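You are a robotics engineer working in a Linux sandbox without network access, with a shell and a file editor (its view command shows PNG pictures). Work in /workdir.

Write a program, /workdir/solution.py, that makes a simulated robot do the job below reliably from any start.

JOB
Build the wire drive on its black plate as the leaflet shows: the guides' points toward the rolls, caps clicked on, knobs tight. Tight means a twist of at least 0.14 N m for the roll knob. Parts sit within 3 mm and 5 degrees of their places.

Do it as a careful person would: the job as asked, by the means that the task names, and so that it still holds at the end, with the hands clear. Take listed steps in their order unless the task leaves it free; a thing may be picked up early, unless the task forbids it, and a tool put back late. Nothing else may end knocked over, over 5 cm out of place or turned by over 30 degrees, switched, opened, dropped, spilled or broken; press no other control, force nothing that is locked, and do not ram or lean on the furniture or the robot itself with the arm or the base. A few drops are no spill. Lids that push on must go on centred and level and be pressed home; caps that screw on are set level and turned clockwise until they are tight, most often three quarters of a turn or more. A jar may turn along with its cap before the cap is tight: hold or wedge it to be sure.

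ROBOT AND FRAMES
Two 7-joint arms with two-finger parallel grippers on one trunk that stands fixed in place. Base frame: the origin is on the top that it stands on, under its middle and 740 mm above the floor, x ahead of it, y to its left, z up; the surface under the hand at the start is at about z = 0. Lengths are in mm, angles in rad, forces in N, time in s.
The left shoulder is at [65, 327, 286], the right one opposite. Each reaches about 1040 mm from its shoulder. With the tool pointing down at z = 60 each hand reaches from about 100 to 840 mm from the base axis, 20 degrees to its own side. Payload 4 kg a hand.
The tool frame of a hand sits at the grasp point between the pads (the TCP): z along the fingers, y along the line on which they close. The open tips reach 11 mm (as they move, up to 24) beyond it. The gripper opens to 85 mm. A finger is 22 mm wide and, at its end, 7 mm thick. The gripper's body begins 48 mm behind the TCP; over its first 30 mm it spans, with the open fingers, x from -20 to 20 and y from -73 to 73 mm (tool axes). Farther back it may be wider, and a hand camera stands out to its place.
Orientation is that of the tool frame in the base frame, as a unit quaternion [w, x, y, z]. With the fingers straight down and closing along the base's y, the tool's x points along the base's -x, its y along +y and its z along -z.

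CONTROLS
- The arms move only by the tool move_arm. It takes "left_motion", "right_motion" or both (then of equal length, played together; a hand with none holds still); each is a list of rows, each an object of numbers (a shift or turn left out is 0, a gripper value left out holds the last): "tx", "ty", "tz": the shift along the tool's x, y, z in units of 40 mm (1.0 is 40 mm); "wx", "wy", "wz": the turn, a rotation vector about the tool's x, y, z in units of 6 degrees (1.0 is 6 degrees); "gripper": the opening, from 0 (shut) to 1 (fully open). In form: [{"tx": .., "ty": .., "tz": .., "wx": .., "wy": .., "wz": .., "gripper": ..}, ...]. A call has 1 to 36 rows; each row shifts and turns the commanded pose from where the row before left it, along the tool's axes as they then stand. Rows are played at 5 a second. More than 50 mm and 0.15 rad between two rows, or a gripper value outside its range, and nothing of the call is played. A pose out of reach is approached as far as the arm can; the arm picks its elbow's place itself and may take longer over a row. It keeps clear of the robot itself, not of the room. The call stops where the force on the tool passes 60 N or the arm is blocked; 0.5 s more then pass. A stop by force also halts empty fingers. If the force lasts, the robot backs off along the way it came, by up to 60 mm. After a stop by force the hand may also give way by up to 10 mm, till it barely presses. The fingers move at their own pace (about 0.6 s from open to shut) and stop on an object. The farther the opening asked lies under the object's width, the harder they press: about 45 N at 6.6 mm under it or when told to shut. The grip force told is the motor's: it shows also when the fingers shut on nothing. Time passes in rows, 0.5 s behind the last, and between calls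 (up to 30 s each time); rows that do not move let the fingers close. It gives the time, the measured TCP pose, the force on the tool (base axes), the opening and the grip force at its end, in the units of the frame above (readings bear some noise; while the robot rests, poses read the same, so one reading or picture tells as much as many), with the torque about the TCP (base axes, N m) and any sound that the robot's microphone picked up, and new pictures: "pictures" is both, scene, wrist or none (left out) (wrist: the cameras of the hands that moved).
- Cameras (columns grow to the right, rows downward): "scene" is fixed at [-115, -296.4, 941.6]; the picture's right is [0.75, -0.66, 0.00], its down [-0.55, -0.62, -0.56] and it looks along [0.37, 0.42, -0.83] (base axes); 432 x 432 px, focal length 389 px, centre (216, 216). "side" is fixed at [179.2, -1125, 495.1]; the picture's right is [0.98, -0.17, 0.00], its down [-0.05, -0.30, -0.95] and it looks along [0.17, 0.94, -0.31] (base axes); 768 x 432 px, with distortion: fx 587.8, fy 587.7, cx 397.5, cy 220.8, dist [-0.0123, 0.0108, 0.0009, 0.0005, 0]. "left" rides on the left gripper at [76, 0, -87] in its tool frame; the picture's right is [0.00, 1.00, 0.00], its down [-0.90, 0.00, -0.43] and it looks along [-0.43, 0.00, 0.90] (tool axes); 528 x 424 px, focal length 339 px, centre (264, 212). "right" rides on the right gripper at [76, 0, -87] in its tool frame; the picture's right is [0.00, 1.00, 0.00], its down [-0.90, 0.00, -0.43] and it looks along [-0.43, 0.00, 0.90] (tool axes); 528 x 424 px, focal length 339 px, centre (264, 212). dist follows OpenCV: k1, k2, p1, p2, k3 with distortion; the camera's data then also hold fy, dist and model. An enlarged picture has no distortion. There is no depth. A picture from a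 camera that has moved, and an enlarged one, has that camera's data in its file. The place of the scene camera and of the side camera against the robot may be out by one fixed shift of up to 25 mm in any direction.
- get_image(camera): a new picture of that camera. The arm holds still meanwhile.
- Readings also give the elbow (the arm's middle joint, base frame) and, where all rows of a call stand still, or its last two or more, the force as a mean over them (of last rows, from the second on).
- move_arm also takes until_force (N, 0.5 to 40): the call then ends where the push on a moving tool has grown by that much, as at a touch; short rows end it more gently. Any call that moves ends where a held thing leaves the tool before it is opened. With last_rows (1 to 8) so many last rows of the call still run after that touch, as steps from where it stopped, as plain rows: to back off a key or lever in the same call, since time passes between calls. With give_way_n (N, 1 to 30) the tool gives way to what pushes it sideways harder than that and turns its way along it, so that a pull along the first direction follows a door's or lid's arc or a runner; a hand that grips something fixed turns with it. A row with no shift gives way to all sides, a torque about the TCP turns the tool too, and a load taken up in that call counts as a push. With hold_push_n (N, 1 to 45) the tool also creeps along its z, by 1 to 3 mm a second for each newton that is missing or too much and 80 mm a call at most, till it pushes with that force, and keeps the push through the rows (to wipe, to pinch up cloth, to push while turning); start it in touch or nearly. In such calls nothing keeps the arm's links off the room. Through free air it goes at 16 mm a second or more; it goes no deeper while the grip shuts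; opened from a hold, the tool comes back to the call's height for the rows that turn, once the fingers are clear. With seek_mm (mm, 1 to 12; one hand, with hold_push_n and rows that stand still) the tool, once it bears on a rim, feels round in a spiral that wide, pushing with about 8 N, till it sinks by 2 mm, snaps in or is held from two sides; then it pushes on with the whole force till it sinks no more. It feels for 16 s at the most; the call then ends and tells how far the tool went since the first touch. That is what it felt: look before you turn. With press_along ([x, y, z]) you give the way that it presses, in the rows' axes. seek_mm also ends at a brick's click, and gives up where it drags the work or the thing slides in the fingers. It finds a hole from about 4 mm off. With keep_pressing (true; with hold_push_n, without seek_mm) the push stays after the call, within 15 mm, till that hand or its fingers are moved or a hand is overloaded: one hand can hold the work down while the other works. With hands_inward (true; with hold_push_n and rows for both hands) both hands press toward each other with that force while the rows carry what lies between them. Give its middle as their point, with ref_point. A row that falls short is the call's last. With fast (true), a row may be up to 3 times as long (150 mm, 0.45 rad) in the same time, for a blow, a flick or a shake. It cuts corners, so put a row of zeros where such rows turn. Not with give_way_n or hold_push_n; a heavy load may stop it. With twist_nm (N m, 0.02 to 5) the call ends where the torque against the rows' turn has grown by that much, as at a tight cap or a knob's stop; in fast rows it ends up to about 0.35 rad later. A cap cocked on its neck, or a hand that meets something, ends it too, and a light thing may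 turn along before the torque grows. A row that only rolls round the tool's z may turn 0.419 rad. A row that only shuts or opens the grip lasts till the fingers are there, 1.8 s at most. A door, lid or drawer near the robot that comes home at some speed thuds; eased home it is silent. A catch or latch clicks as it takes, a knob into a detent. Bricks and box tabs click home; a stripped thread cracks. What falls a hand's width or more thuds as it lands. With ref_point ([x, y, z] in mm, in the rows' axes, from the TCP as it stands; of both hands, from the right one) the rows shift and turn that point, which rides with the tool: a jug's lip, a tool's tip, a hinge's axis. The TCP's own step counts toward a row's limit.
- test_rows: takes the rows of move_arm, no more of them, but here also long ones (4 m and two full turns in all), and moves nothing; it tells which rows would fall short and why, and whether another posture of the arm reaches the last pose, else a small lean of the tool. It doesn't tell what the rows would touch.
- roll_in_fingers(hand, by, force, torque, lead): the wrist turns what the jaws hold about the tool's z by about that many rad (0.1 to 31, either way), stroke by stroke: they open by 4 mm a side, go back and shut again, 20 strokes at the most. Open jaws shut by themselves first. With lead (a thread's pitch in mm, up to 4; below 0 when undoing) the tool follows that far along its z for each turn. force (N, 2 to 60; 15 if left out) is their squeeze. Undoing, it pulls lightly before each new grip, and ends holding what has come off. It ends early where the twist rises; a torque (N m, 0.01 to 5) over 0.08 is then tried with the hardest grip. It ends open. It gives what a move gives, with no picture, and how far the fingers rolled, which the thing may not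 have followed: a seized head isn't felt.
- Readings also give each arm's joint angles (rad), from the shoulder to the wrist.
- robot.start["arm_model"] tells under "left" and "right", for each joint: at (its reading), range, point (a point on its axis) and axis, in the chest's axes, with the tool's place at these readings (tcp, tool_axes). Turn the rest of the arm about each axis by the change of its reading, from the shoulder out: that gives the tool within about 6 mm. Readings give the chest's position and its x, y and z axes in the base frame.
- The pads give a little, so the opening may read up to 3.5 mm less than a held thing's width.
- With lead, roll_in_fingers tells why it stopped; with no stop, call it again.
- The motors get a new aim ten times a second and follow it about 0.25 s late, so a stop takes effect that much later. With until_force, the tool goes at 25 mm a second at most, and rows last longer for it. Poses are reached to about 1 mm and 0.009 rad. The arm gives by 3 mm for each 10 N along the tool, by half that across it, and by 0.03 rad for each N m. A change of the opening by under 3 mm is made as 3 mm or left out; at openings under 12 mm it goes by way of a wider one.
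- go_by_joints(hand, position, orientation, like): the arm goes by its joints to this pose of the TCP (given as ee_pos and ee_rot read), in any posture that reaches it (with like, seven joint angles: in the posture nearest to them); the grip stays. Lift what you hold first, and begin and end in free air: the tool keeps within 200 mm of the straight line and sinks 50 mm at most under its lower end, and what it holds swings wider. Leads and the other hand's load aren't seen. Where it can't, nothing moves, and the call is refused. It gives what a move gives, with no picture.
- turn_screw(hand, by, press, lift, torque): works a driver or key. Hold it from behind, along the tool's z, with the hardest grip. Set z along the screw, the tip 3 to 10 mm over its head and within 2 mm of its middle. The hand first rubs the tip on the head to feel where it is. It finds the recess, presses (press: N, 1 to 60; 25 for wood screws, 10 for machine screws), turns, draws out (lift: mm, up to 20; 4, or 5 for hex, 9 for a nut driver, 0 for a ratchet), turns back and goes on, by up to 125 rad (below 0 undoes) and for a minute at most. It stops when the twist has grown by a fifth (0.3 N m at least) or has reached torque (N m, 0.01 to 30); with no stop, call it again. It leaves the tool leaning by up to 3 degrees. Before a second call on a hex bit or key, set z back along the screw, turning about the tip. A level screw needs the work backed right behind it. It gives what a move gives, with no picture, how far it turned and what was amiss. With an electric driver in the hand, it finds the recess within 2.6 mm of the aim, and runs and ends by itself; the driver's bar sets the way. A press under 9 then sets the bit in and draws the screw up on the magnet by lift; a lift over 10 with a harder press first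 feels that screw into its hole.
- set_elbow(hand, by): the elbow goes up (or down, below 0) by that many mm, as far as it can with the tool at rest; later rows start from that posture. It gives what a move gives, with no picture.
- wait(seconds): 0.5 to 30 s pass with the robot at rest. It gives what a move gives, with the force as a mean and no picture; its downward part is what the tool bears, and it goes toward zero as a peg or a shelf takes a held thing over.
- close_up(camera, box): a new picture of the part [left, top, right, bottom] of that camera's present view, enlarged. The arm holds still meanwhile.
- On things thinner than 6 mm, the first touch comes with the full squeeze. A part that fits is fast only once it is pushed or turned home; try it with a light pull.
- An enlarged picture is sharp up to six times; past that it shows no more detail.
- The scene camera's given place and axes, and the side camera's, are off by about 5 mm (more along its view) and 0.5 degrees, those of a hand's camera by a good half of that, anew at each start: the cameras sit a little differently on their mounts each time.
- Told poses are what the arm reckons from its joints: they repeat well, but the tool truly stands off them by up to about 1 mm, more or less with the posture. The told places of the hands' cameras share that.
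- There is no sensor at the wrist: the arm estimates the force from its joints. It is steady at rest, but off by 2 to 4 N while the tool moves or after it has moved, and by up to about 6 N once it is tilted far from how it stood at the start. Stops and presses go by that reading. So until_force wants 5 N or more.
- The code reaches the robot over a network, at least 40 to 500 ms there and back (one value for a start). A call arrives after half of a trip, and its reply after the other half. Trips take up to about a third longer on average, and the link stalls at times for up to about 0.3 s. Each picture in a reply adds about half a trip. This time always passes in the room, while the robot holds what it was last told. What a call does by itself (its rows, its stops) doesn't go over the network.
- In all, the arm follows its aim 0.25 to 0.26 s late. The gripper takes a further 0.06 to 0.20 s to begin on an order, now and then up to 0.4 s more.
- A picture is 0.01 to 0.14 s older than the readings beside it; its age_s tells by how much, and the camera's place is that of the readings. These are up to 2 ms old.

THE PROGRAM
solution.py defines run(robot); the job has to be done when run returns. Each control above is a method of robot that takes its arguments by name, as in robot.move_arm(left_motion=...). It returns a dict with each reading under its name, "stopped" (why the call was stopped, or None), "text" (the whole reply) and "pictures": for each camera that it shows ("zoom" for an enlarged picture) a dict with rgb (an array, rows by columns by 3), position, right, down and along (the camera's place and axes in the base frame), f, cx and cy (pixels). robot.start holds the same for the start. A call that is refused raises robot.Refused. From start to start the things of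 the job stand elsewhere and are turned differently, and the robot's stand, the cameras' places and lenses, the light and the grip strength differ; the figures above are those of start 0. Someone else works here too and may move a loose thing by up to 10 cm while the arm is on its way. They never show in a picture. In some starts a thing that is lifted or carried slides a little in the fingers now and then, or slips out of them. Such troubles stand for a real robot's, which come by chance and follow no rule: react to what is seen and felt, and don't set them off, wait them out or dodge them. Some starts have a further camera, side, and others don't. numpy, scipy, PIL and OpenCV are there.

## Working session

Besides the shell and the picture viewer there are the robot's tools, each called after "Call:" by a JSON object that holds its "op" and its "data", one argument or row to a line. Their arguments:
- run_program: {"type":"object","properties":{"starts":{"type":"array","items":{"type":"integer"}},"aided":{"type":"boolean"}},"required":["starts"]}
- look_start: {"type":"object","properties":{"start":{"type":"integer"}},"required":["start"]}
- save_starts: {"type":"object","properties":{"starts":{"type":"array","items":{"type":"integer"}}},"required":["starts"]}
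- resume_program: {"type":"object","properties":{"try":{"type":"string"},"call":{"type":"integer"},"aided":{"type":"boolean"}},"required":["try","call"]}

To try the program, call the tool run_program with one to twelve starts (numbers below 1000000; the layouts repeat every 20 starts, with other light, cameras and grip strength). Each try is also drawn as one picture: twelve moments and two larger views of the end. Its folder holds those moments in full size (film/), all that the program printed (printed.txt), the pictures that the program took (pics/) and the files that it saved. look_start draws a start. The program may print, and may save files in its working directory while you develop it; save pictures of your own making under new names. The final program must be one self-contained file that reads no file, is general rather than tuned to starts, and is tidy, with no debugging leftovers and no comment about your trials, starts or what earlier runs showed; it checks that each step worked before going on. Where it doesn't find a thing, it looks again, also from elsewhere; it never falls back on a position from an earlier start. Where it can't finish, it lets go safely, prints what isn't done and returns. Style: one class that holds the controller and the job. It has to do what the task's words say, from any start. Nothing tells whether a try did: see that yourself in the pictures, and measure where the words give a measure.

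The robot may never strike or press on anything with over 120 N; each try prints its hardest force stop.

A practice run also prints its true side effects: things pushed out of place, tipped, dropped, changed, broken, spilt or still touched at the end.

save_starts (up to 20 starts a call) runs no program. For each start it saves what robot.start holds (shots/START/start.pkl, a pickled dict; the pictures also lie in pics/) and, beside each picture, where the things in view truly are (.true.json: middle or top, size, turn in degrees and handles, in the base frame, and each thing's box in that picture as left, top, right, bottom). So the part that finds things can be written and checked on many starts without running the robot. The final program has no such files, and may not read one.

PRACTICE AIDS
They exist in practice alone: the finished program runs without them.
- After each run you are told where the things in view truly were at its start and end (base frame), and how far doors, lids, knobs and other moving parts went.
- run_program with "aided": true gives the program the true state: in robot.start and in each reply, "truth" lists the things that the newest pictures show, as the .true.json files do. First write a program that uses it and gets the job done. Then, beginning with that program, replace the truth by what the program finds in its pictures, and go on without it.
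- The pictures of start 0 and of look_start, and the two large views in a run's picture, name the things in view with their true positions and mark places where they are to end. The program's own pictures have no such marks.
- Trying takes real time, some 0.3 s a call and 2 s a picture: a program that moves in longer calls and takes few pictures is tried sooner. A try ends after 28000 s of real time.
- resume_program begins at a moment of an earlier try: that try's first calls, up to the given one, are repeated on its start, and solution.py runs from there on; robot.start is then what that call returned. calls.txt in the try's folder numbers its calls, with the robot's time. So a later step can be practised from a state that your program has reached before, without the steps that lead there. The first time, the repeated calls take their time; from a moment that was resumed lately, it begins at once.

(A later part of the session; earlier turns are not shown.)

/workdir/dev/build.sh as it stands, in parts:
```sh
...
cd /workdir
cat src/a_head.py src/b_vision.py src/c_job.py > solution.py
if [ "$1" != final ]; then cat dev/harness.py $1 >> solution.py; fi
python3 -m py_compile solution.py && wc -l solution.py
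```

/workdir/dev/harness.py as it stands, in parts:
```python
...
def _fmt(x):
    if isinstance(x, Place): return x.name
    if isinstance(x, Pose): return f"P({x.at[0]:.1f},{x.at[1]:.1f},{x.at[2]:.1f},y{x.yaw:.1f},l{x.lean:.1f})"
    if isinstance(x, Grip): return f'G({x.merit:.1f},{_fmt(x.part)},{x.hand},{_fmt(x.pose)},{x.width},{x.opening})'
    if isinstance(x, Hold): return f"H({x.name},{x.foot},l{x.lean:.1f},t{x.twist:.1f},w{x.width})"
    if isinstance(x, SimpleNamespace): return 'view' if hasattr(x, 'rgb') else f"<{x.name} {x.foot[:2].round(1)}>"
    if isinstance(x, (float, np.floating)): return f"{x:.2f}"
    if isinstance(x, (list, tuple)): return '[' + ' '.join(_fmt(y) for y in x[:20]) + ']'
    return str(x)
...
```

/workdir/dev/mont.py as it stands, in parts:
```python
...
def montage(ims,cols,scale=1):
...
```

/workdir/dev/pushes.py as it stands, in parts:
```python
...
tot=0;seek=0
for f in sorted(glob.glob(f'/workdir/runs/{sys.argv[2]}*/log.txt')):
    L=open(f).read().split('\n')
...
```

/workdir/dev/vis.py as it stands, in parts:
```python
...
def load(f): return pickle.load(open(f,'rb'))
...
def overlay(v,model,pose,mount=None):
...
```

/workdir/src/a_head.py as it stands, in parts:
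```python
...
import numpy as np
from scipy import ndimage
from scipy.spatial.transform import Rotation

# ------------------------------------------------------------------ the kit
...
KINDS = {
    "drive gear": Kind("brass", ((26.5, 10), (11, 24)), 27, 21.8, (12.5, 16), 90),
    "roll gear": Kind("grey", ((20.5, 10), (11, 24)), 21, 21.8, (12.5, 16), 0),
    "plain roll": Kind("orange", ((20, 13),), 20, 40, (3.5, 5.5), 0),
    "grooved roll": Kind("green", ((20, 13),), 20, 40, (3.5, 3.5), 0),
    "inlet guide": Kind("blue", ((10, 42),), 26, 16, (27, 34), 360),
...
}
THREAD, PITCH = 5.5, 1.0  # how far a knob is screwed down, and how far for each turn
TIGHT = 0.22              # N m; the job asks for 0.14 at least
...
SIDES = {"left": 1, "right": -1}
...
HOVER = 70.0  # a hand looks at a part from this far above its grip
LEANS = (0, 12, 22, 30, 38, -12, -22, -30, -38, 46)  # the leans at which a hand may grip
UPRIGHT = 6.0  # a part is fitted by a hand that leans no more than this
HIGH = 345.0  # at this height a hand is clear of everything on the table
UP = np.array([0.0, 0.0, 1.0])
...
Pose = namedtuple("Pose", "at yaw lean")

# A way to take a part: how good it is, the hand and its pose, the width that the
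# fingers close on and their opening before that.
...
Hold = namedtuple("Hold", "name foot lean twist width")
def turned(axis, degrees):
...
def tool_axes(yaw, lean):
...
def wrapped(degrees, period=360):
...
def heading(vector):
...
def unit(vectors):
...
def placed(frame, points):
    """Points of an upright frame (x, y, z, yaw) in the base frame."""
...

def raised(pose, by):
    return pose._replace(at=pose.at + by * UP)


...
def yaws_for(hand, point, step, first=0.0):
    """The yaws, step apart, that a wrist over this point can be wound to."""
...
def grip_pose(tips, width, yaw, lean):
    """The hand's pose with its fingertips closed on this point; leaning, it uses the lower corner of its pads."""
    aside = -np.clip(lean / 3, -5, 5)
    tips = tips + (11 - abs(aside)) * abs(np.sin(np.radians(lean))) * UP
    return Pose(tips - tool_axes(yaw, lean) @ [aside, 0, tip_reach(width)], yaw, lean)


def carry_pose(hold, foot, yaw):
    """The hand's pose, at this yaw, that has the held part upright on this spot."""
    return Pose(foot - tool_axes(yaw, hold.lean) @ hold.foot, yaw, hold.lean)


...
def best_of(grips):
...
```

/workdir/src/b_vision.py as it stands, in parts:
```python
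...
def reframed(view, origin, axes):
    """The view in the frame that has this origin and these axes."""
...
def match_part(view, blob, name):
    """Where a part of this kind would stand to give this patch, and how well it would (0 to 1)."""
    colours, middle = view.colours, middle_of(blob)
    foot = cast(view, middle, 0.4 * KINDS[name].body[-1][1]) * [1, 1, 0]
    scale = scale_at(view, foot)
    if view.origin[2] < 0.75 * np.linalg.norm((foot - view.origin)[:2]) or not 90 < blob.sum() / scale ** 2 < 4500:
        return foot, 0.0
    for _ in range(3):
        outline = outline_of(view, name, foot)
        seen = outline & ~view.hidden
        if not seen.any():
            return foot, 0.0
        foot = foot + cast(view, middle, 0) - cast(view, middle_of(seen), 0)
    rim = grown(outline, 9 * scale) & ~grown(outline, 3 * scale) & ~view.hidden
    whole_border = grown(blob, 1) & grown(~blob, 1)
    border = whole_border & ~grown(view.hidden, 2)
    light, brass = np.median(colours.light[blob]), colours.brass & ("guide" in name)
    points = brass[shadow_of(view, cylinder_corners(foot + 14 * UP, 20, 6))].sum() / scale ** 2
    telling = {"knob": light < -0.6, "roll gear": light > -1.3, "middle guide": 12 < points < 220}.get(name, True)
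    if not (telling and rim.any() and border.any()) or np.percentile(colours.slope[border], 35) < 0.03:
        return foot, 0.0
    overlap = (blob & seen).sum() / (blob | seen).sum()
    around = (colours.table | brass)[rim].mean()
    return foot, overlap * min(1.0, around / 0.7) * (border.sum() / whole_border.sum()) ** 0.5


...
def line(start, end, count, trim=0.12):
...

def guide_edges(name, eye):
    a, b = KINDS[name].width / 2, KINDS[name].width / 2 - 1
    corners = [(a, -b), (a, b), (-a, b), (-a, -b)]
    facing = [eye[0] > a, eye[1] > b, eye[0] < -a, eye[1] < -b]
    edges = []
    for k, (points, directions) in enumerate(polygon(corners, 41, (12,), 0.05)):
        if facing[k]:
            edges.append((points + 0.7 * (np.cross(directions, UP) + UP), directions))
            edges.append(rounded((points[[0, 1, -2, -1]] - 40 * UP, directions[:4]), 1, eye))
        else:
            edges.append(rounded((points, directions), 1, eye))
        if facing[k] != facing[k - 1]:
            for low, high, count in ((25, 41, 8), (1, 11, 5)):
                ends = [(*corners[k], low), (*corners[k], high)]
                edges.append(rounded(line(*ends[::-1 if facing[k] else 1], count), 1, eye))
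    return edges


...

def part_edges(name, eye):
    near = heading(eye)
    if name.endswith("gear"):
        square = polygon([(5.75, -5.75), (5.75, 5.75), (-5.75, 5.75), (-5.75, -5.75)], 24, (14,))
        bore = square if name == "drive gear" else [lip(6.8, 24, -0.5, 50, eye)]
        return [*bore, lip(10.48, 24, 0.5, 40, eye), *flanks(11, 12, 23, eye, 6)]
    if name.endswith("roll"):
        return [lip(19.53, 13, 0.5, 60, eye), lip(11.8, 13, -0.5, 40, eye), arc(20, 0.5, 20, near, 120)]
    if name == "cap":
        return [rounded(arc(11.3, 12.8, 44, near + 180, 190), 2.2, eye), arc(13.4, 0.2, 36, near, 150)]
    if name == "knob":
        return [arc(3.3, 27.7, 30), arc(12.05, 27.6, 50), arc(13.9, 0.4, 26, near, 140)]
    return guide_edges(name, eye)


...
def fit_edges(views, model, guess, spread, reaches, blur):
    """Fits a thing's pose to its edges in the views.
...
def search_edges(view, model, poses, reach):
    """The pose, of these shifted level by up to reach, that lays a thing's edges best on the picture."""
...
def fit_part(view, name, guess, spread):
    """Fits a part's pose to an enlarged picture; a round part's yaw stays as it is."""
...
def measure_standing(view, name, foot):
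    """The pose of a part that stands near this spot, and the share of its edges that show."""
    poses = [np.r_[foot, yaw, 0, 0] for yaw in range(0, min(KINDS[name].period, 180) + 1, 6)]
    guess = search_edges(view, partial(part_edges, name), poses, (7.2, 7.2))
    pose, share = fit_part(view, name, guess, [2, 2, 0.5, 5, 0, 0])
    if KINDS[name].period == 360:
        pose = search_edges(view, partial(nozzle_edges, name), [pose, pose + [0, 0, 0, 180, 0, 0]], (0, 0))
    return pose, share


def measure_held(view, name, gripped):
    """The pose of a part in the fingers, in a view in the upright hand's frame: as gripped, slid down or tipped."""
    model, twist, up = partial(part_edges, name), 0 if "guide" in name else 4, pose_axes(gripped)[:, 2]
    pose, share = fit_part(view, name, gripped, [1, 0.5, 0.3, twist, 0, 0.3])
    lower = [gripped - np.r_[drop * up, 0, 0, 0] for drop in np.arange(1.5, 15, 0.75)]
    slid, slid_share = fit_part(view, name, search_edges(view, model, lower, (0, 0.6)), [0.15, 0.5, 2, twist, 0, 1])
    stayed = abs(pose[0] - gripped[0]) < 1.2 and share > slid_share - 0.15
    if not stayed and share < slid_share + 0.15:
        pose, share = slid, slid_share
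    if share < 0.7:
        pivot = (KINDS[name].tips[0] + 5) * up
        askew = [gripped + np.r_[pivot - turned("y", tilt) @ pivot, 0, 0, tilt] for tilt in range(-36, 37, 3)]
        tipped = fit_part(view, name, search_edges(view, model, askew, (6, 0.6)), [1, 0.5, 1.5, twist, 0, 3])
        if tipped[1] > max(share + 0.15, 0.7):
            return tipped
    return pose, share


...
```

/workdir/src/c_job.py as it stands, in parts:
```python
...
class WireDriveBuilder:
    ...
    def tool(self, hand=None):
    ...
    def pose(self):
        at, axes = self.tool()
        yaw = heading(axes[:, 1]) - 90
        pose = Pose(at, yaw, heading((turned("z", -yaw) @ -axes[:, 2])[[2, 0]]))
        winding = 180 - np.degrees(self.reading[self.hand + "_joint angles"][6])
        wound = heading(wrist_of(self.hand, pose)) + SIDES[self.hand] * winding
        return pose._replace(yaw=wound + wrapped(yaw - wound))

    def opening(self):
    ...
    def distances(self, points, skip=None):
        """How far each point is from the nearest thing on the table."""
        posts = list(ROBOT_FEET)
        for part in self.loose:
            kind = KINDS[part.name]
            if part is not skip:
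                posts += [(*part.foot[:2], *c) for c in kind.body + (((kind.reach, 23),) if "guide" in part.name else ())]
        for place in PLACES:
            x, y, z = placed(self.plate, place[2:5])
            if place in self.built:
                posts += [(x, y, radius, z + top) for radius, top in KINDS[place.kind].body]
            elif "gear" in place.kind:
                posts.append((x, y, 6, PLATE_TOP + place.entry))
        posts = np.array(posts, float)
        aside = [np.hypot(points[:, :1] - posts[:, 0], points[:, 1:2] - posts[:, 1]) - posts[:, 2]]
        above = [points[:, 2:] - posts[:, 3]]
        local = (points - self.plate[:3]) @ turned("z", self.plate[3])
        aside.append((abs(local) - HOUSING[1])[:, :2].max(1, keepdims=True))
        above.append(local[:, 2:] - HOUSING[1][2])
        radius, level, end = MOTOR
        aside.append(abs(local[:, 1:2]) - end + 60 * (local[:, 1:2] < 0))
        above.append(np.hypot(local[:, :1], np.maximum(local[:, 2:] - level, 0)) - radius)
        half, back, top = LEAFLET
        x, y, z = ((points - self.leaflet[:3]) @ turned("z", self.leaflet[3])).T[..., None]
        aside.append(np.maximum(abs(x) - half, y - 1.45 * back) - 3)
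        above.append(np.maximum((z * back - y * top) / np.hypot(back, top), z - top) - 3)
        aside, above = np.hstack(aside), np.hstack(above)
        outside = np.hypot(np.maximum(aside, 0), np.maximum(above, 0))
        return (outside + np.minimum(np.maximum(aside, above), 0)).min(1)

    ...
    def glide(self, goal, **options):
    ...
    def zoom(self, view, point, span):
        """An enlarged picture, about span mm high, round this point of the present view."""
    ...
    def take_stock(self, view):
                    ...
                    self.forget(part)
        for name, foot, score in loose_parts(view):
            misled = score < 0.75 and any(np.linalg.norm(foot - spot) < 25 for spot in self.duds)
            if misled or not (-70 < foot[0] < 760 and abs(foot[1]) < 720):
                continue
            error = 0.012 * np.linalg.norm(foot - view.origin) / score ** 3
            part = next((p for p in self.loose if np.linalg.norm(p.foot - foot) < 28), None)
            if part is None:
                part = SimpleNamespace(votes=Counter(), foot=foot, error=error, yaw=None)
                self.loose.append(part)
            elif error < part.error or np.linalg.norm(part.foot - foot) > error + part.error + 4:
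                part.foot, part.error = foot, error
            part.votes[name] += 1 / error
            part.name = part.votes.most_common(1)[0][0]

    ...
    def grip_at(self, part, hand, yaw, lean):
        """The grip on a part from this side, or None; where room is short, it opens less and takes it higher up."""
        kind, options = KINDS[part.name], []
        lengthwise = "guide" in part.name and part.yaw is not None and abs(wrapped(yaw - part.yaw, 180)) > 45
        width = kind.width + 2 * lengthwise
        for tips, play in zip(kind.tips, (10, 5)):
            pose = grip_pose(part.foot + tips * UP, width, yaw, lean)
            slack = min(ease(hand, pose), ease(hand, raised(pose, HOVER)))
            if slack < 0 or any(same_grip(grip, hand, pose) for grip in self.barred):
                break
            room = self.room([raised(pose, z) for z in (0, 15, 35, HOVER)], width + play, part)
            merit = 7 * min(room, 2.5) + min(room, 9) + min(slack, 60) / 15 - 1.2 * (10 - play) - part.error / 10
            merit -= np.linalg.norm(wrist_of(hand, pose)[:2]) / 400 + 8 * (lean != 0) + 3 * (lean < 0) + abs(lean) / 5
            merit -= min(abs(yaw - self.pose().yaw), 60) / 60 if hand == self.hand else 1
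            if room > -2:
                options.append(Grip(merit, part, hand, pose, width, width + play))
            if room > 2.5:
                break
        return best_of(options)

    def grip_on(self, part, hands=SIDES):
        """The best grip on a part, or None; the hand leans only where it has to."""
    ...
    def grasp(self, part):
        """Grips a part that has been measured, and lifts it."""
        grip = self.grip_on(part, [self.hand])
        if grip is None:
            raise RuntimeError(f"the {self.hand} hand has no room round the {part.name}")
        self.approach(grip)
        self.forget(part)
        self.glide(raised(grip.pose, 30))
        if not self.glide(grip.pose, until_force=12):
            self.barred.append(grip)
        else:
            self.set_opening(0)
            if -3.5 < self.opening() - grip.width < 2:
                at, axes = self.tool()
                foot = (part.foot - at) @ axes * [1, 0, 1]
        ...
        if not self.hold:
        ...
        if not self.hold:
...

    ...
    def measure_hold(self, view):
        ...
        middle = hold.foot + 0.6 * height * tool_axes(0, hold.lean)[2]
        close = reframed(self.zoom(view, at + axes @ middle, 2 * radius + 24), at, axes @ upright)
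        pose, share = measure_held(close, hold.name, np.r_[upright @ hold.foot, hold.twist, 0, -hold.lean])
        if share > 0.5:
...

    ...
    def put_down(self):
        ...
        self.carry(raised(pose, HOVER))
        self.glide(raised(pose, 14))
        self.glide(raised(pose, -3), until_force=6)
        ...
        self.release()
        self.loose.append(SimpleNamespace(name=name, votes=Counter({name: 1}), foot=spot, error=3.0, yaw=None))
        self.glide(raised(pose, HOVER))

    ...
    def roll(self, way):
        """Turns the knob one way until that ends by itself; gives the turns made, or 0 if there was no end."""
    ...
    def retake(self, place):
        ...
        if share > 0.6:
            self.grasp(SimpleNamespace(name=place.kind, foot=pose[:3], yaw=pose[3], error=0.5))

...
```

```bash
cd /workdir; grep -h "Starting over" runs/01[4-9]_*/printed.txt | sed 's/Starting over with the [^:]*: //' | sort | uniq -c | sort -rn; ls -d runs/01[4-9]_* | wc -l; grep -B4 "slipped" runs/01[4-9]_*/log.txt | grep -v "^--" | grep -E "move|slipped" | awk '{print}' | cut -c1-200 | grep -B1 "slipped" | grep -v "^--" | sed 's/runs\///; s/\/log.txt//' | awk '{$2="";$3="";print}' | cut -c1-150 | head -90
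```

```text
      9 the outlet guide isn't where it was seen.
      8 the fingers missed the roll gear.
      7 the roll gear slipped out of the fingers.
      6 the middle guide isn't where it was seen.
      4 the roll gear isn't where it was seen.
      4 the plain roll slipped out of the fingers.
      4 the fingers missed the outlet guide.
      3 the fingers missed the drive gear.
      2 the plain roll doesn't show in the fingers as it should.
      2 the knob isn't where it was seen.
      2 the grooved roll slipped out of the fingers.
      2 the fingers missed the cap.
      1 the roll gear doesn't go in.
      1 the right hand has no room round the outlet guide.
      1 the plain roll doesn't go in.
      1 the middle guide slipped out of the fingers.
      1 the inlet guide slipped out of the fingers.
      1 the inlet guide doesn't go in.
      1 the grooved roll doesn't show in the fingers as it should.
      1 the fingers missed the knob.
      1 the drive gear slipped out of the fingers.
      1 the cap sits askew in the fingers.
47
015_start11-   > move l 4 [474.9 434.9 105.9] F [-1.3 0.1 -0.5] w 0.0 j -0.2 0.5 0.1 1.9 -0.1 0.7 2.1 {'stopped': 'stopped in row 4 (left hand): the h
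015_start11:   !! the roll gear slipped out of the fingers
015_start14-   > move l 4 [283.1 -369.0 97.0] F [0.6 0.7 1.5] w 17.6 j 1.3 1.1 0.2 0.8 -0.2 1.1 0.2 {'stopped': 'stopped in row 4 (left hand): the hel
015_start14:   !! the plain roll slipped out of the fingers
016_start9-   > move l 3 [415.5 25.1 103.8] F [-1.4 -1.0 0.7] w 7.9 j 0.7 0.6 0.0 1.7 -0.0 0.8 -0.7 {'stopped': 'stopped in row 3 (left hand): the arm
016_start9:   !! the plain roll slipped out of the fingers
018_start18-   > move r 1 [333.5 112.7 106.5] F [-0.2 0.5 0.0] w 30.1 j 1.3 0.7 0.5 1.5 -0.4 1.0 -1.5
018_start18:   !! the drive gear slipped out of the fingers
018_start18-   > move r 1 [454.5 17.1 164.4] F [-0.5 1.5 -0.4] w 20.1 j 1.0 0.6 0.4 1.5 -0.3 1.1 0.1
018_start18:   !! the middle guide slipped out of the fingers
018_start18:   !! the middle guide slipped out of the fingers
018_start20-   > move l 1 [382.7 408.3 105.9] F [0.4 -1.1 0.5] w 30.0 j -0.4 0.4 -0.2 2.2 0.2 0.6 1.9
018_start20:   !! the roll gear slipped out of the fingers
018_start23-   > move r 1 [282.2 292.8 106.9] F [1.7 1.4 -0.4] w 30.0 j 1.2 1.0 0.0 0.8 -0.0 1.3 -1.7
018_start23:   !! the roll gear slipped out of the fingers
018_start29-   > move r 1 [227.2 254.6 106.3] F [-0.5 -0.6 1.1] w 30.0 j 1.4 0.9 0.1 1.1 -0.1 1.1 -1.5
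018_start29:   !! the roll gear slipped out of the fingers
018_start29-   > move l 1 [291.4 -299.7 95.9] F [0.5 1.4 1.8] w 47.5 j 1.2 1.1 0.1 0.8 -0.1 1.3 2.2
018_start29:   !! the grooved roll slipped out of the fingers
018_start34-   > move l 1 [360.8 63.6 148.6] F [-0.7 0.7 -1.7] w 26.7 j 0.5 0.4 -0.3 1.9 0.2 0.8 1.1
018_start34:   !! the inlet guide slipped out of the fingers
018_start34:   !! the inlet guide slipped out of the fingers
018_start35-   > move r 1 [219.0 422.8 108.7] F [-1.3 0.5 -0.6] w 30.0 j 1.5 1.0 0.3 0.9 -0.3 0.8 0.1
018_start35:   !! the roll gear slipped out of the fingers
018_start35-   > move r 1 [377.0 -213.1 95.0] F [-1.6 1.5 -0.4] w 48.4 j 0.7 0.4 0.5 2.2 -0.4 0.6 0.5
018_start35:   !! the plain roll slipped out of the fingers
018_start39-   > move l 1 [337.4 63.1 106.0] F [-3.1 -0.6 -2.4] w 30.0 j 0.7 0.5 -0.1 2.0 0.0 0.7 1.3
018_start39:   !! the roll gear slipped out of the fingers
018_start39-   > move l 1 [155.7 -129.2 95.8] F [-1.7 -1.4 -0.8] w 47.5 j 1.6 0.6 0.4 1.7 -0.3 0.8 -0.6
018_start39:   !! the grooved roll slipped out of the fingers
019_start29-   > move r 1 [511.3 -268.6 107.8] F [0.5 -1.0 -0.6] w 48.8 j 0.2 0.6 0.2 1.8 -0.1 0.8 -1.7
019_start29:   !! the plain roll slipped out of the fingers
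019_start29:   !! the plain roll slipped out of the fingers
019_start47-   > move r 1 [218.5 206.3 106.4] F [0.6 -1.4 -0.3] w 30.0 j 1.5 0.8 0.3 1.4 -0.3 1.0 -1.9
019_start47:   !! the roll gear slipped out of the fingers
019_start53-   > move l 1 [166.1 -252.9 96.0] F [0.2 -0.2 -0.2] w 48.3 j 1.5 0.9 0.2 1.2 -0.2 1.1 -1.0
019_start53:   !! the plain roll slipped out of the fingers
```

```bash
cd /workdir; grep -n -A40 "doesn't go in" runs/019_start51/log.txt | head -5; n=$(grep -n "doesn't go in" runs/019_start51/log.txt | head -1 | cut -d: -f1); sed -n "$((n-36)),$((n+3))p" runs/019_start51/log.txt | cut -c1-330
```

```text
339: 170  396.1     !! the plain roll doesn't go in
340- 170  396.1   RECOVER
341- 171  397.8     > move l 3  [412.8 23.9 165.0] F [1.1 -0.2 -1.6] w 39.3 j 1.0 0.5 0.4 1.7 -0.2 1.0 -1.0 
342- 171  397.8     PUT_DOWN
343- 171  397.8       TRAVEL P(420.1,159.7,95.8,y210.0,l-0.0)
 155  348.2       > get_image
 156  348.2       > close_up
 156  348.2       fit_edges plain roll [ 386.38 -218.93   -0.03    0.      0.      0.  ] d [ 0.1   0.24 -0.03  0.    0.    0.  ] share 1.00
 156  348.2       = True
 156  348.2     TRAVEL P(386.4,-218.9,95.4,y210.0,l0.0)
 157  351.5       > move l 3  [386.4 -218.7 95.4] F [1.0 0.8 0.8] w 50.4 j 1.2 1.0 0.4 1.0 -0.3 1.2 -1.4 
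 157  351.5     FORGET <plain roll [ 386.4 -218.9]>
 158  353.1     > move l 3  [386.6 -218.1 55.4] F [0.8 0.9 0.5] w 50.4 j 1.2 1.0 0.4 1.0 -0.3 1.1 -1.4 
 159  355.7     > move l 3 {'until_force': 12} [386.7 -219.2 25.7] F [1.3 1.1 0.8] w 50.4 j 1.2 1.1 0.4 1.0 -0.3 1.1 -1.4 
 160  357.8     > move l 1  [386.8 -219.3 25.8] F [1.8 1.1 1.4] w 39.6 j 1.2 1.1 0.4 1.0 -0.3 1.1 -1.4 
 161  359.6     > move l 4  [386.3 -218.7 95.5] F [1.2 -0.3 0.2] w 39.6 j 1.2 1.0 0.4 1.0 -0.3 1.2 -1.4 
 161  359.6     = H(plain roll,[-0.2 -0.  25.8],l0.0,t-210.0,w39.6)
 161  359.6   FIT left plain roll
 161  359.6     LINE_UP left plain roll
 161  359.6       TRAVEL P(415.0,24.6,133.8,y209.8,l0.0)
 162  362.7         > move l 10  [415.2 24.5 133.4] F [1.5 0.9 0.3] w 39.6 j 1.0 0.6 0.4 1.7 -0.3 0.9 -1.0 
 163  362.7       > get_image
 163  362.7       MEASURE_HOLD view
 164  362.7         > close_up
 164  362.7         fit_edges plain roll [  -0.07   -0.36  -25.81 -210.      0.      0.02] d [-0.27 -0.36 -0.01  0.    0.    0.05] share 0.97
 164  362.7         fit_edges plain roll [   0.19   -0.49  -26.2  -210.      0.      0.26] d [-0.01  0.11  1.11  0.    0.    0.29] share 0.97
 164  362.7         = H(plain roll,[ 0.07 -0.36 25.81],l-0.0,t-210.0,w39.6)
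 164  362.7       LOCATE_PLATE view
 164  362.7         fit_edges plate [376.41  -9.55  50.   -89.99   0.     0.  ] d [0.26 0.77 0.   0.24] share 0.95
 164  362.7         = [0.26 0.77 0.   0.24]
 164  362.7       = P(415.0,25.1,85.8,y209.8,l-0.0)
 164  362.7     PUSH_HOME P(415.0,25.1,85.8,y209.8,l-0.0) left plain roll
 165  366.0       > move l 3  [415.2 25.1 107.7] F [1.9 0.4 -0.9] w 39.6 j 1.0 0.6 0.4 1.7 -0.3 0.9 -1.0 
 166  367.6       > move l 3  [414.7 24.7 102.7] F [2.6 0.1 -0.2] w 39.6 j 1.0 0.6 0.4 1.7 -0.3 0.8 -1.0 
 167  370.4       > move l 24 {'until_force': 5} [415.4 25.3 99.3] F [2.0 0.6 1.2] w 39.6 j 1.0 0.6 0.4 1.7 -0.3 0.8 -1.0 {'stopped': 'stopped in row 9 (left hand): the force on the tool changed by as much'}
 168  388.0       > move l 4 {'hold_push_n': 8, 'seek_mm': 2.5} [412.1 23.4 94.4] F [5.3 2.1 5.0] w 39.3 j 1.0 0.6 0.4 1.8 -0.3 0.8 -1.0 {'the left tool went since the first touch': [-3.4, -1.6, -4.9]}
 168  388.0         TEXT [t: 388.0 the left tool went since the first touch: [-3.4, -1.6, -4.9]]
 168  388.0       ROCK
 169  394.4         > move l 27 {'hold_push_n': 8, 'ref_point': [0.0650057078029268, -0.36056632034865244, 19.312768615276667]} [411.7 23.4 93.0] F [4.2 4.0 6.2] w 39.3 j 1.0 0.6 0.4 1.8 -0.3 0.8 -1.0 
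 169  394.4       = False
 170  396.1     > move l 4  [413.0 23.5 135.5] F [1.5 0.0 -1.2] w 39.3 j 1.0 0.6 0.4 1.7 -0.3 0.9 -1.0 
 170  396.1     !! the plain roll doesn't go in
 170  396.1   RECOVER
 171  397.8     > move l 3  [412.8 23.9 165.0] F [1.1 -0.2 -1.6] w 39.3 j 1.0 0.5 0.4 1.7 -0.2 1.0 -1.0 
 171  397.8     PUT_DOWN
```

```bash
cd /workdir/dev; ls ../data | head -50; time (ls ../runs | grep -E "^01[89]_" | xargs -P 2 -n 3 python3 replay.py) 2>&1 | tail -5; ls ../data | grep -c "fits_01[89]"
```

```text
confirms.pkl
f29.pkl
fits_012.pkl
fits_013_start1.pkl
fits_013_start2.pkl
fits_013_start3.pkl
fits_013_start4.pkl
fits_015_start10.pkl
fits_015_start11.pkl
fits_015_start12.pkl
fits_015_start13.pkl
fits_015_start14.pkl
fits_015_start15.pkl
fits_015_start16.pkl
fits_015_start5.pkl
fits_015_start6.pkl
fits_015_start7.pkl
fits_015_start8.pkl
fits_015_start9.pkl
views_011.pkl
views_013_4.pkl
views_015_10.pkl
views_015_11.pkl
views_015_12.pkl
views_015_13.pkl
views_015_14.pkl
views_015_15.pkl
views_015_16.pkl
views_015_5.pkl
views_015_6.pkl
views_015_7.pkl
views_015_8.pkl
views_015_9.pkl
24
real	4m43.211s
user	8m52.875s
sys	0m10.312s
```

```bash
cd /workdir; cat > dev/t1.py <<'E'
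from vis import *
ims=[]
for fn in sorted(glob.glob('/workdir/data/fits_019*'))[:9]:
    F=[f for f in load(fn) if f['name']=='middle guide' and f['spread'][0]==2]
    f=F[-1]; v=SimpleNamespace(**f['views'][0])
    def m(eye):
        e=[]
        for x in range(8,26,2):
            for s in(1,-1): e.append((np.array([[s*x,0,17.]]),np.array([[0,1.,0]])))
        return e
    ims.append(overlay(v,m,f['state'][:6]))
cv2.imwrite('/workdir/dev/m1.png',montage(ims,3,1))
E
cd dev; python3 t1.py; grep -h "middle wire" -A12 ../shots/0/pics/000_scene.true.json | tr -d ' \n' | cut -c1-400
```

```text
{"time_s":0.0,"things":[{"name":"drivegear","centre":[203.0,44.0,12.0],"size":[52.0,52.0,24.0],"yaw":70.0,"tilt":0,"foot_top_z":[0.0,24.0],"box":[216,261,237,281]},{"name":"rollgear","centre":[382.0,409.0,12.0],"size":[40.0,40.0,24.0],"yaw":-43.0,"tilt":0,"foot_top_z":[0.0,24.0],"box":[186,153,200,166]},{"name":"groovedfeedroll","centre":[422.0,-119.0,7.0],"size":[40.0,40.0,13.0],"yaw":32.0,"tilt"
```

View /workdir/dev/m1.png

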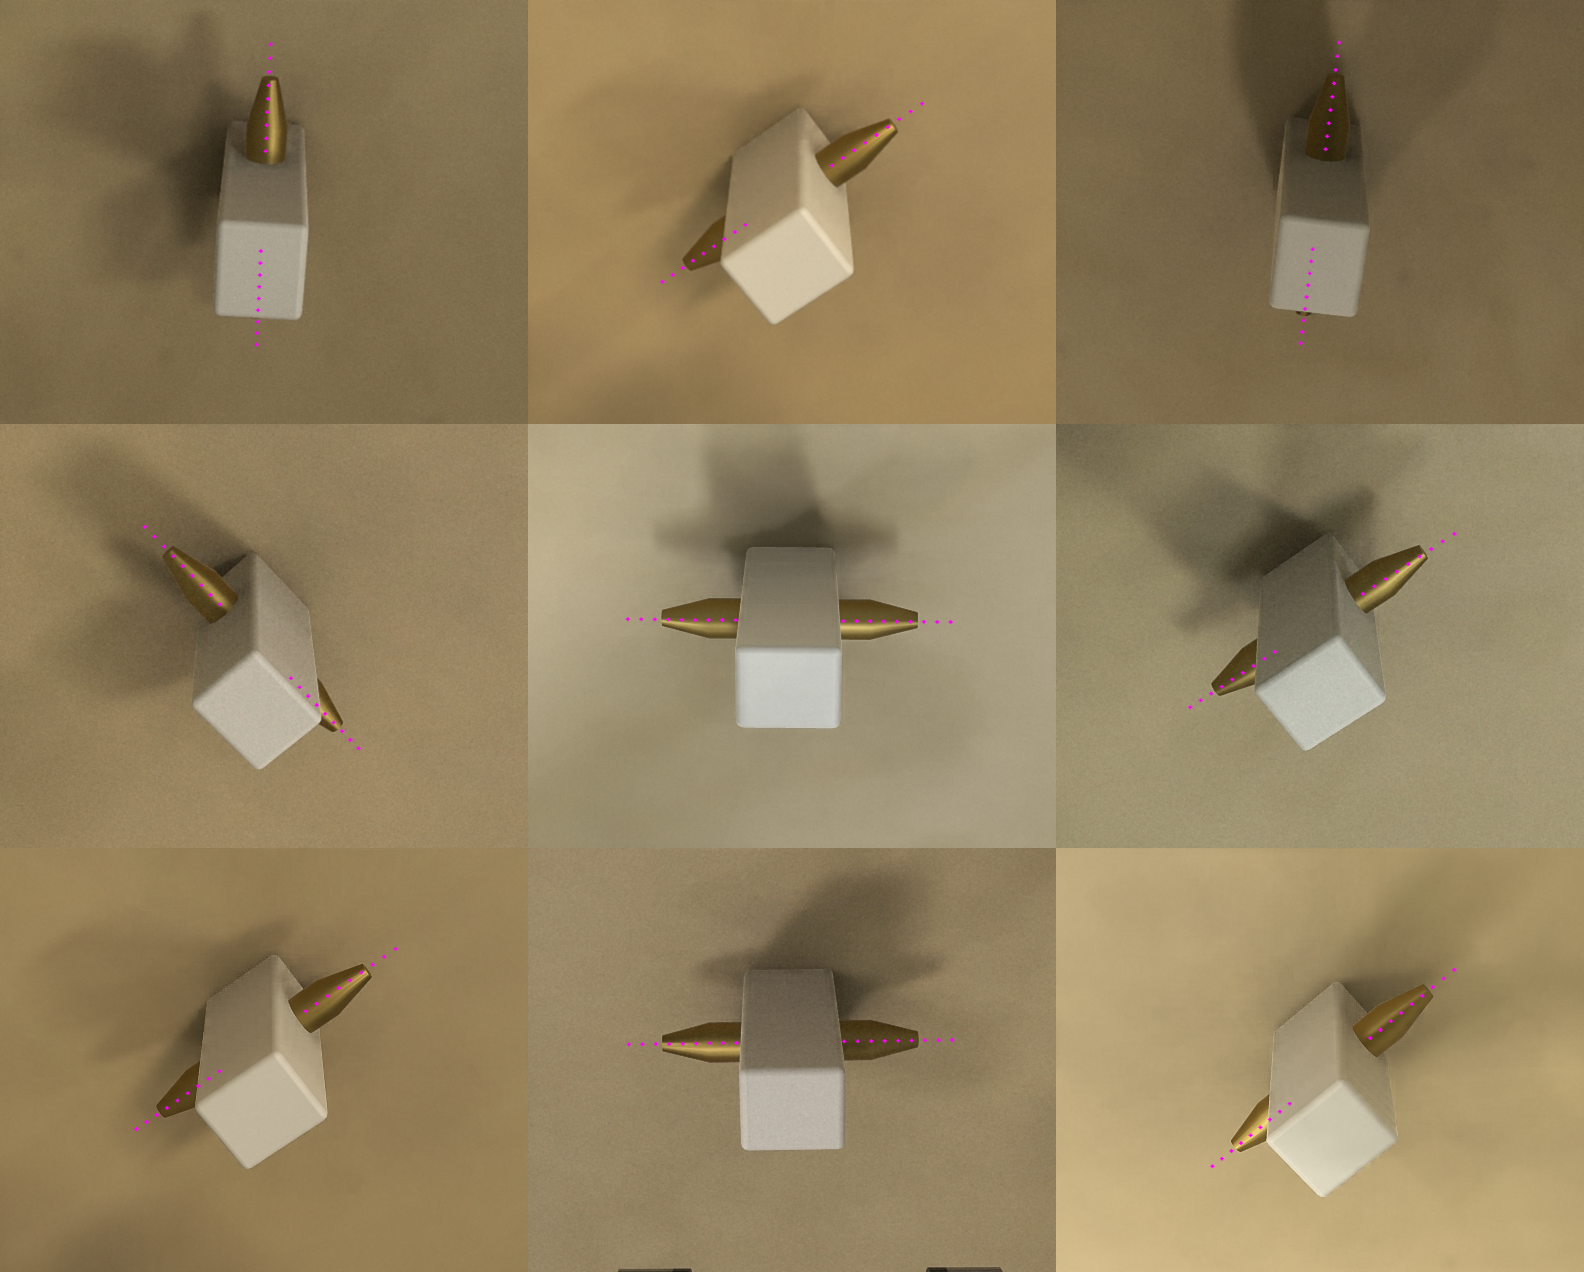

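```bash
cd /workdir; cp -r src dev/src_before_020; python3 - <<'E'
import re
def sub(path, old, new, count=1):
    s=open(path).read(); assert s.count(old)>=1, old; assert count!=1 or s.count(old)==1, old
    open(path,'w').write(s.replace(old,new))
A,B,C='src/a_head.py','src/b_vision.py','src/c_job.py'
sub(A,"from scipy import ndimage\n","from scipy import ndimage\nfrom scipy.spatial import ConvexHull\n")
sub(A,"THREAD, PITCH = 5.5, 1.0 ","""# A guide is a block with brass cones along its x, 17 mm over its foot: (x, radius) at each cone's two ends.
POINT_AND_SOCKET = (((10, 3.25), (14, 3.25)), ((16, 3), (25, 1.1)), ((-10, 6), (-19, 6)))
TWO_POINTS = (((8, 3), (12, 3)), ((12, 3), (19, 1.1)), ((-8, 3), (-12, 3)), ((-12, 3), (-19, 1.1)))
GUIDES = {"inlet guide": POINT_AND_SOCKET, "middle guide": TWO_POINTS, "outlet guide": POINT_AND_SOCKET}
THREAD, PITCH = 5.5, 1.0 """)
sub(A,"LEANS = (0, 12, 22, 30, 38, -12, -22, -30, -38, 46)  # the leans at which a hand may grip\n",
      "LEANS = (0, 12, 22, 30, 38, -12, -22, -30, -38, 46, -46)  # the leans at which a hand may grip\nSTEEPEST = 50.0  # a part is put down by a hand that leans no more than this\n")
sub(A,"# A way to take a part:","""# How a part rests on the table, in the frame of its yaw: its tilt about y, its twist
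# about its own axis, and where its foot is.
Rest = namedtuple("Rest", "tilt twist foot")
STANDING = Rest(0.0, 0.0, np.zeros(3))

# A way to take a part:""")
sub(A,"def raised(pose, by):",'''def new_part(name, spot, error, yaw=None):
    """A part on the table; its yaw is None until it has been measured."""
    return SimpleNamespace(name=name, votes=Counter({name: 0.1}), spot=spot, error=error, yaw=yaw, rest=STANDING)


def on_axis(part, height):
    """The point of a part's own axis at this height over its foot."""
    return placed(np.r_[part.spot, part.yaw or 0], part.rest.foot + height * turned("y", part.rest.tilt)[:, 2])


def attitude(part, yaw):
    """A part's tilt and twist as a hand at this yaw has them."""
    turn = 0 if part.yaw is None else part.yaw - yaw
    return part.rest.tilt * np.cos(np.radians(turn)), part.rest.twist + turn


def fallen_rests(name):
    """The ways in which a guide can lie: on a flat side, or propped up by its brass."""
    half = KINDS[name].width / 2
    profile = [(side * (half + 1), z) for side in (-1, 1) for z in (-21, 21)]
    profile += [(x, side * radius - 4) for _, (x, radius) in GUIDES[name] for side in (-1, 1)]
    ways = [(90, 90, half), (90, 270, half)]
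    ways += [(heading([-z, x]), 0, -offset) for x, z, offset in ConvexHull(profile).equations if abs(x) > 0.1]
    return [Rest(tilt, twist, height * UP - 21 * turned("y", tilt)[:, 2]) for tilt, twist, height in ways]


def raised(pose, by):''')
sub(A,'''    tips = tips + (11 - abs(aside)) * abs(np.sin(np.radians(lean))) * UP
''','''    tips = tips + (max(2 - tips[2], 0) + (11 - abs(aside)) * abs(np.sin(np.radians(lean)))) * UP
''')
sub(A,'''    """The hand's pose, at this yaw, that has the held part upright on this spot."""
    return Pose(foot - tool_axes(yaw, hold.lean) @ hold.foot, yaw, hold.lean)
''','''    """The hand's pose, at this yaw, that has the held part on this spot, as nearly upright as it can."""
    lean = np.clip(hold.lean, -STEEPEST, STEEPEST)
    return Pose(foot - tool_axes(yaw, lean) @ hold.foot, yaw, lean)
''')

s=open(B).read()
i,j=s.index("def guide_edges"),s.index("def part_edges")
s=s[:i]+'''def block_edges(name, eye):
    """The edges of a guide's block, which are rounded by 1 mm, but for the stretches that its brass may hide."""
    half, edges = np.array([KINDS[name].width / 2, KINDS[name].width / 2 - 1, 20]), []
    for k, *signs in itertools.product(range(3), (1, -1), (1, -1)):
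        along, *faces = np.roll(np.eye(3), -k, 0) * np.c_[[1, *signs]]
        middle = 21 * UP + sum(faces) * half
        facing = [(eye - middle) @ face > 0 for face in faces]
        points, directions = line(middle - along * half, middle + along * half, 20 if k == 2 else 12, 0.05)
        outward = unit(sum(faces) if all(facing) else np.cross(along, eye - middle))
        clear = abs(points[:, 2] - 17.5) > 7
        if middle[2] < 20 and eye[2] > 1:
            clear = abs((points - middle) @ along) > 0.65 * half[k]
        if any(facing) and not (all(facing) and k == 2):
            edges.append((points[clear] + outward * np.sign(outward @ sum(faces)), directions[clear]))
    return edges


def brass_edges(name, eye):
    """The flanks of a guide's brass cones."""
    aside, edges = unit(np.cross([1, 0, 0], eye - 17 * UP)), []
    for cone in GUIDES[name]:
        if eye[0] * np.sign(cone[0][0]) > -25:
            edges += [line(*([x, 0, 17] + side * radius * aside for x, radius in cone), 8) for side in (1, -1)]
    return edges


def fallen_edges(name, rest, eye):
    axes = turned("y", rest.tilt) @ turned("z", rest.twist)
    eye = (eye - rest.foot) @ axes
    return [(points @ axes.T + rest.foot, directions @ axes.T)
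            for points, directions in block_edges(name, eye) + brass_edges(name, eye)]


'''+s[j:]
s=s.replace("return guide_edges(name, eye)","return block_edges(name, eye)").replace("partial(nozzle_edges, name)","partial(brass_edges, name)")
s=s.replace('''def measure_held(''','''def measure_fallen(view, name, spot):
    """The pose of a guide that lies near this spot, the share of its edges that show, and how it rests."""
    options = []
    for rest in fallen_rests(name):
        model = partial(fallen_edges, name, rest)
        guess = search_edges(view, model, [np.r_[spot, yaw, 0, 0] for yaw in range(0, 360, 6)], (9, 9))
        options.append((*fit_edges([view], model, guess, [2, 2, 0.5, 5], (1.5, 0.9, 0.6, 0.6), 0.15), rest))
    return max(options, key=lambda option: option[1])


def measure_held(''')
s=s.replace("fit_part(view, name, gripped, [1, 0.5, 0.3, twist, 0, 0.3])","fit_part(view, name, gripped, [1, 1, 0.3, twist, 0, 0.3])")
s=s.replace('("guide" in name)','(name in GUIDES)').replace('"guide" in name','name in GUIDES')
open(B,'w').write(s)

s=open(C).read()
s=s.replace('"guide" in part.name','part.name in GUIDES')
s=re.sub(r'\b(part|p|other)\.foot\b',r'\1.spot',s)
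open(C,'w').write(s)
sub(C,"part = SimpleNamespace(votes=Counter(), foot=foot, error=error, yaw=None)","part = new_part(name, foot, error)")
sub(C,"SimpleNamespace(name=name, votes=Counter({name: 1}), foot=spot, error=3.0, yaw=None)","new_part(name, spot, 3.0)")
sub(C,"SimpleNamespace(name=place.kind, foot=pose[:3], yaw=pose[3], error=0.5)","new_part(place.kind, pose[:3], 0.5, pose[3])")
sub(C,'''        kind, options = KINDS[part.name], []
        lengthwise = part.name in GUIDES and part.yaw is not None and abs(wrapped(yaw - part.yaw, 180)) > 45
        width = kind.width + 2 * lengthwise
        for tips, play in zip(kind.tips, (10, 5)):
            pose = grip_pose(part.spot + tips * UP, width, yaw, lean)
''','''        kind, (tilt, twist), options = KINDS[part.name], attitude(part, yaw), []
        width = kind.width + 2 * (part.name in GUIDES and abs(wrapped(twist, 180)) > 45)
        for tips, play in zip(kind.tips, (10, 5)):
            pose = grip_pose(on_axis(part, tips + 6) - 6 * UP, width, yaw, lean)
''')
sub(C,'''            merit -= min(abs(yaw - self.pose().yaw), 60) / 60 if hand == self.hand else 1
''','''            merit -= min(abs(yaw - self.pose().yaw), 60) / 60 if hand == self.hand else 1
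            merit -= max(abs(lean - tilt) - STEEPEST, 0)
''')
sub(C,'''        square, best = part.name in GUIDES and part.yaw is not None, None
        for lean in LEANS:
            best = best_of([best] + [self.grip_at(part, hand, yaw, lean) for hand in hands for yaw in
                                     (yaws_for(hand, part.spot, 90, part.yaw) if square else yaws_for(hand, part.spot, 15))])
''','''        step, first, best = 15, 0, None
        if part.name in GUIDES and part.yaw is not None:
            step, first = 180 if part.rest.tilt else 90, part.yaw
        for lean in LEANS:
            best = best_of([best] + [self.grip_at(part, hand, yaw, lean) for hand in hands
                                     for yaw in yaws_for(hand, part.spot, step, first)])
''')
sub(C,'''        self.loose = [other for other in self.loose if np.linalg.norm(other.spot - part.spot) > 28]
''','''        rest = STANDING
        if name in GUIDES and share < 0.85:
            pose, share, rest = max((pose, share, rest), measure_fallen(close, name, part.spot), key=lambda r: r[1])
        self.loose = [other for other in self.loose if np.linalg.norm(other.spot - part.spot) > 28]
''')
sub(C,"part.spot, part.yaw = pose[:3] * [1, 1, 0], pose[3]","part.spot, part.yaw, part.rest = pose[:3] * [1, 1, 0], pose[3], rest")
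sub(C,"grip = self.grip_on(part, [self.hand])","grip = self.grip_on(part, SIDES if part.rest.tilt else [self.hand])")
sub(C,'''                at, axes = self.tool()
                foot = (part.spot - at) @ axes * [1, 0, 1]
                self.hold = Hold(part.name, foot, self.pose().lean, part.yaw - grip.pose.yaw, self.opening())
''','''                (at, axes), (tilt, twist) = self.tool(), attitude(part, grip.pose.yaw)
                foot = (on_axis(part, 0) - at) @ axes * [1, 0, 1]
                self.hold = Hold(part.name, foot, self.pose().lean - tilt, twist, self.opening())
''')
sub(C,'''        close = reframed(self.zoom(view, at + axes @ middle, 2 * radius + 24), at, axes @ upright)
''','''        span = 2 * radius + 24 + height * abs(np.sin(np.radians(hold.lean)))
        close = reframed(self.zoom(view, at + axes @ middle, span), at, axes @ upright)
''')
sub(C,"self.glide(raised(pose, 14))","self.glide(raised(pose, 25))")
sub('dev/harness.py','''f"<{x.name} {x.foot[:2].round(1)}>"''','''f"<{x.name} {x.spot[:2].round(1)}{' T%.0f/%.0f' % x.rest[:2] if x.rest.tilt else ''}>"''')
E
dev/build.sh; cat > dev/t1.py <<'E'
from vis import *
old={}; exec(open('/workdir/dev/src_before_020/a_head.py').read()+open('/workdir/dev/src_before_020/b_vision.py').read(),old)
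for n in GUIDES: print(n,[(round(r.tilt),r.twist,r.foot.round(1).tolist()) for r in fallen_rests(n)])
rows=[]
for fn in sorted(glob.glob('/workdir/data/fits_01[89]*')):
    for f in load(fn):
        if f['name'] in GUIDES:
            v=SimpleNamespace(**f['views'][0]); sp=np.array(f['spread'],float)
            typ={(2,2,.5):'stand',(1,.5,.3):'held',(.15,.5,2):'slid',(1,1,.7):'conf',(1,.5,1.5):'tip'}[tuple(sp[:3])]
            if typ=='held': sp[1]=1
            st,sh=fit_edges([v],partial(part_edges,f['name']),f['guess'],sp,(1.5,.9,.6,.6),.15)
            rows.append((typ,f['share'],sh,*(st-f['state'])[:4]))
for typ in('stand','held','slid','conf'):
    a=np.array([r[1:] for r in rows if r[0]==typ]); print(typ,len(a),'old',np.percentile(a[:,0],[0,10,50]),'new',np.percentile(a[:,1],[0,10,50]),'rms',a[:,2:].std(0),'max',abs(a[:,2:]).max(0))
    print('  sorted new', np.sort(a[:,1])[:16])
E
cd dev; python3 t1.py
```

```text
1450 solution.py
inlet guide [(90, 90, [-21.0, 0.0, 8.0]), (90, 270, [-21.0, 0.0, 8.0]), (45, 0, [-14.8, 0.0, 6.3]), (-90, 0, [21.0, 0.0, 19.0]), (-118, 0, [18.6, 0.0, 27.5]), (-48, 0, [15.5, 0.0, 6.7]), (90, 0, [-21.0, 0.0, 25.0]), (124, 0, [-17.5, 0.0, 30.8])]
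middle guide [(90, 90, [-21.0, 0.0, 6.0]), (90, 270, [-21.0, 0.0, 6.0]), (-53, 0, [16.8, 0.0, 5.6]), (-90, 0, [21.0, 0.0, 19.0]), (-117, 0, [18.8, 0.0, 25.1]), (53, 0, [-16.8, 0.0, 5.6]), (90, 0, [-21.0, 0.0, 19.0]), (117, 0, [-18.8, 0.0, 25.1])]
outlet guide [(90, 90, [-21.0, 0.0, 8.0]), (90, 270, [-21.0, 0.0, 8.0]), (45, 0, [-14.8, 0.0, 6.3]), (-90, 0, [21.0, 0.0, 19.0]), (-118, 0, [18.6, 0.0, 27.5]), (-48, 0, [15.5, 0.0, 6.7]), (90, 0, [-21.0, 0.0, 25.0]), (124, 0, [-17.5, 0.0, 30.8])]
stand 94 old [0.41 0.7  0.96] new [0.45 0.7  0.96] rms [0.03 0.02 0.   0.07] max [0.15 0.12 0.02 0.43]
  sorted new [0.45 0.46 0.49 0.51 0.51 0.51 0.53 0.55 0.58 0.69 0.71 0.82 0.84 0.84 0.84 0.85]
held 79 old [0.27 0.59 0.84] new [0.23 0.57 0.83] rms [0.03 0.25 0.   0.  ] max [0.19 1.01 0.01 0.  ]
  sorted new [0.23 0.23 0.3  0.37 0.4  0.42 0.57 0.57 0.57 0.57 0.63 0.65 0.66 0.66 0.66 0.69]
slid 79 old [0.3  0.39 0.87] new [0.31 0.4  0.89] rms [0.   0.03 0.03 0.  ] max [0.   0.13 0.18 0.  ]
  sorted new [0.31 0.33 0.36 0.38 0.38 0.39 0.39 0.4  0.4  0.41 0.44 0.49 0.52 0.57 0.6  0.6 ]
conf 67 old [0.82 0.83 0.96] new [0.8  0.83 0.96] rms [0.01 0.01 0.01 0.03] max [0.04 0.05 0.04 0.09]
  sorted new [0.8  0.82 0.82 0.82 0.83 0.83 0.83 0.83 0.83 0.83 0.84 0.84 0.84 0.86 0.87 0.88]
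```

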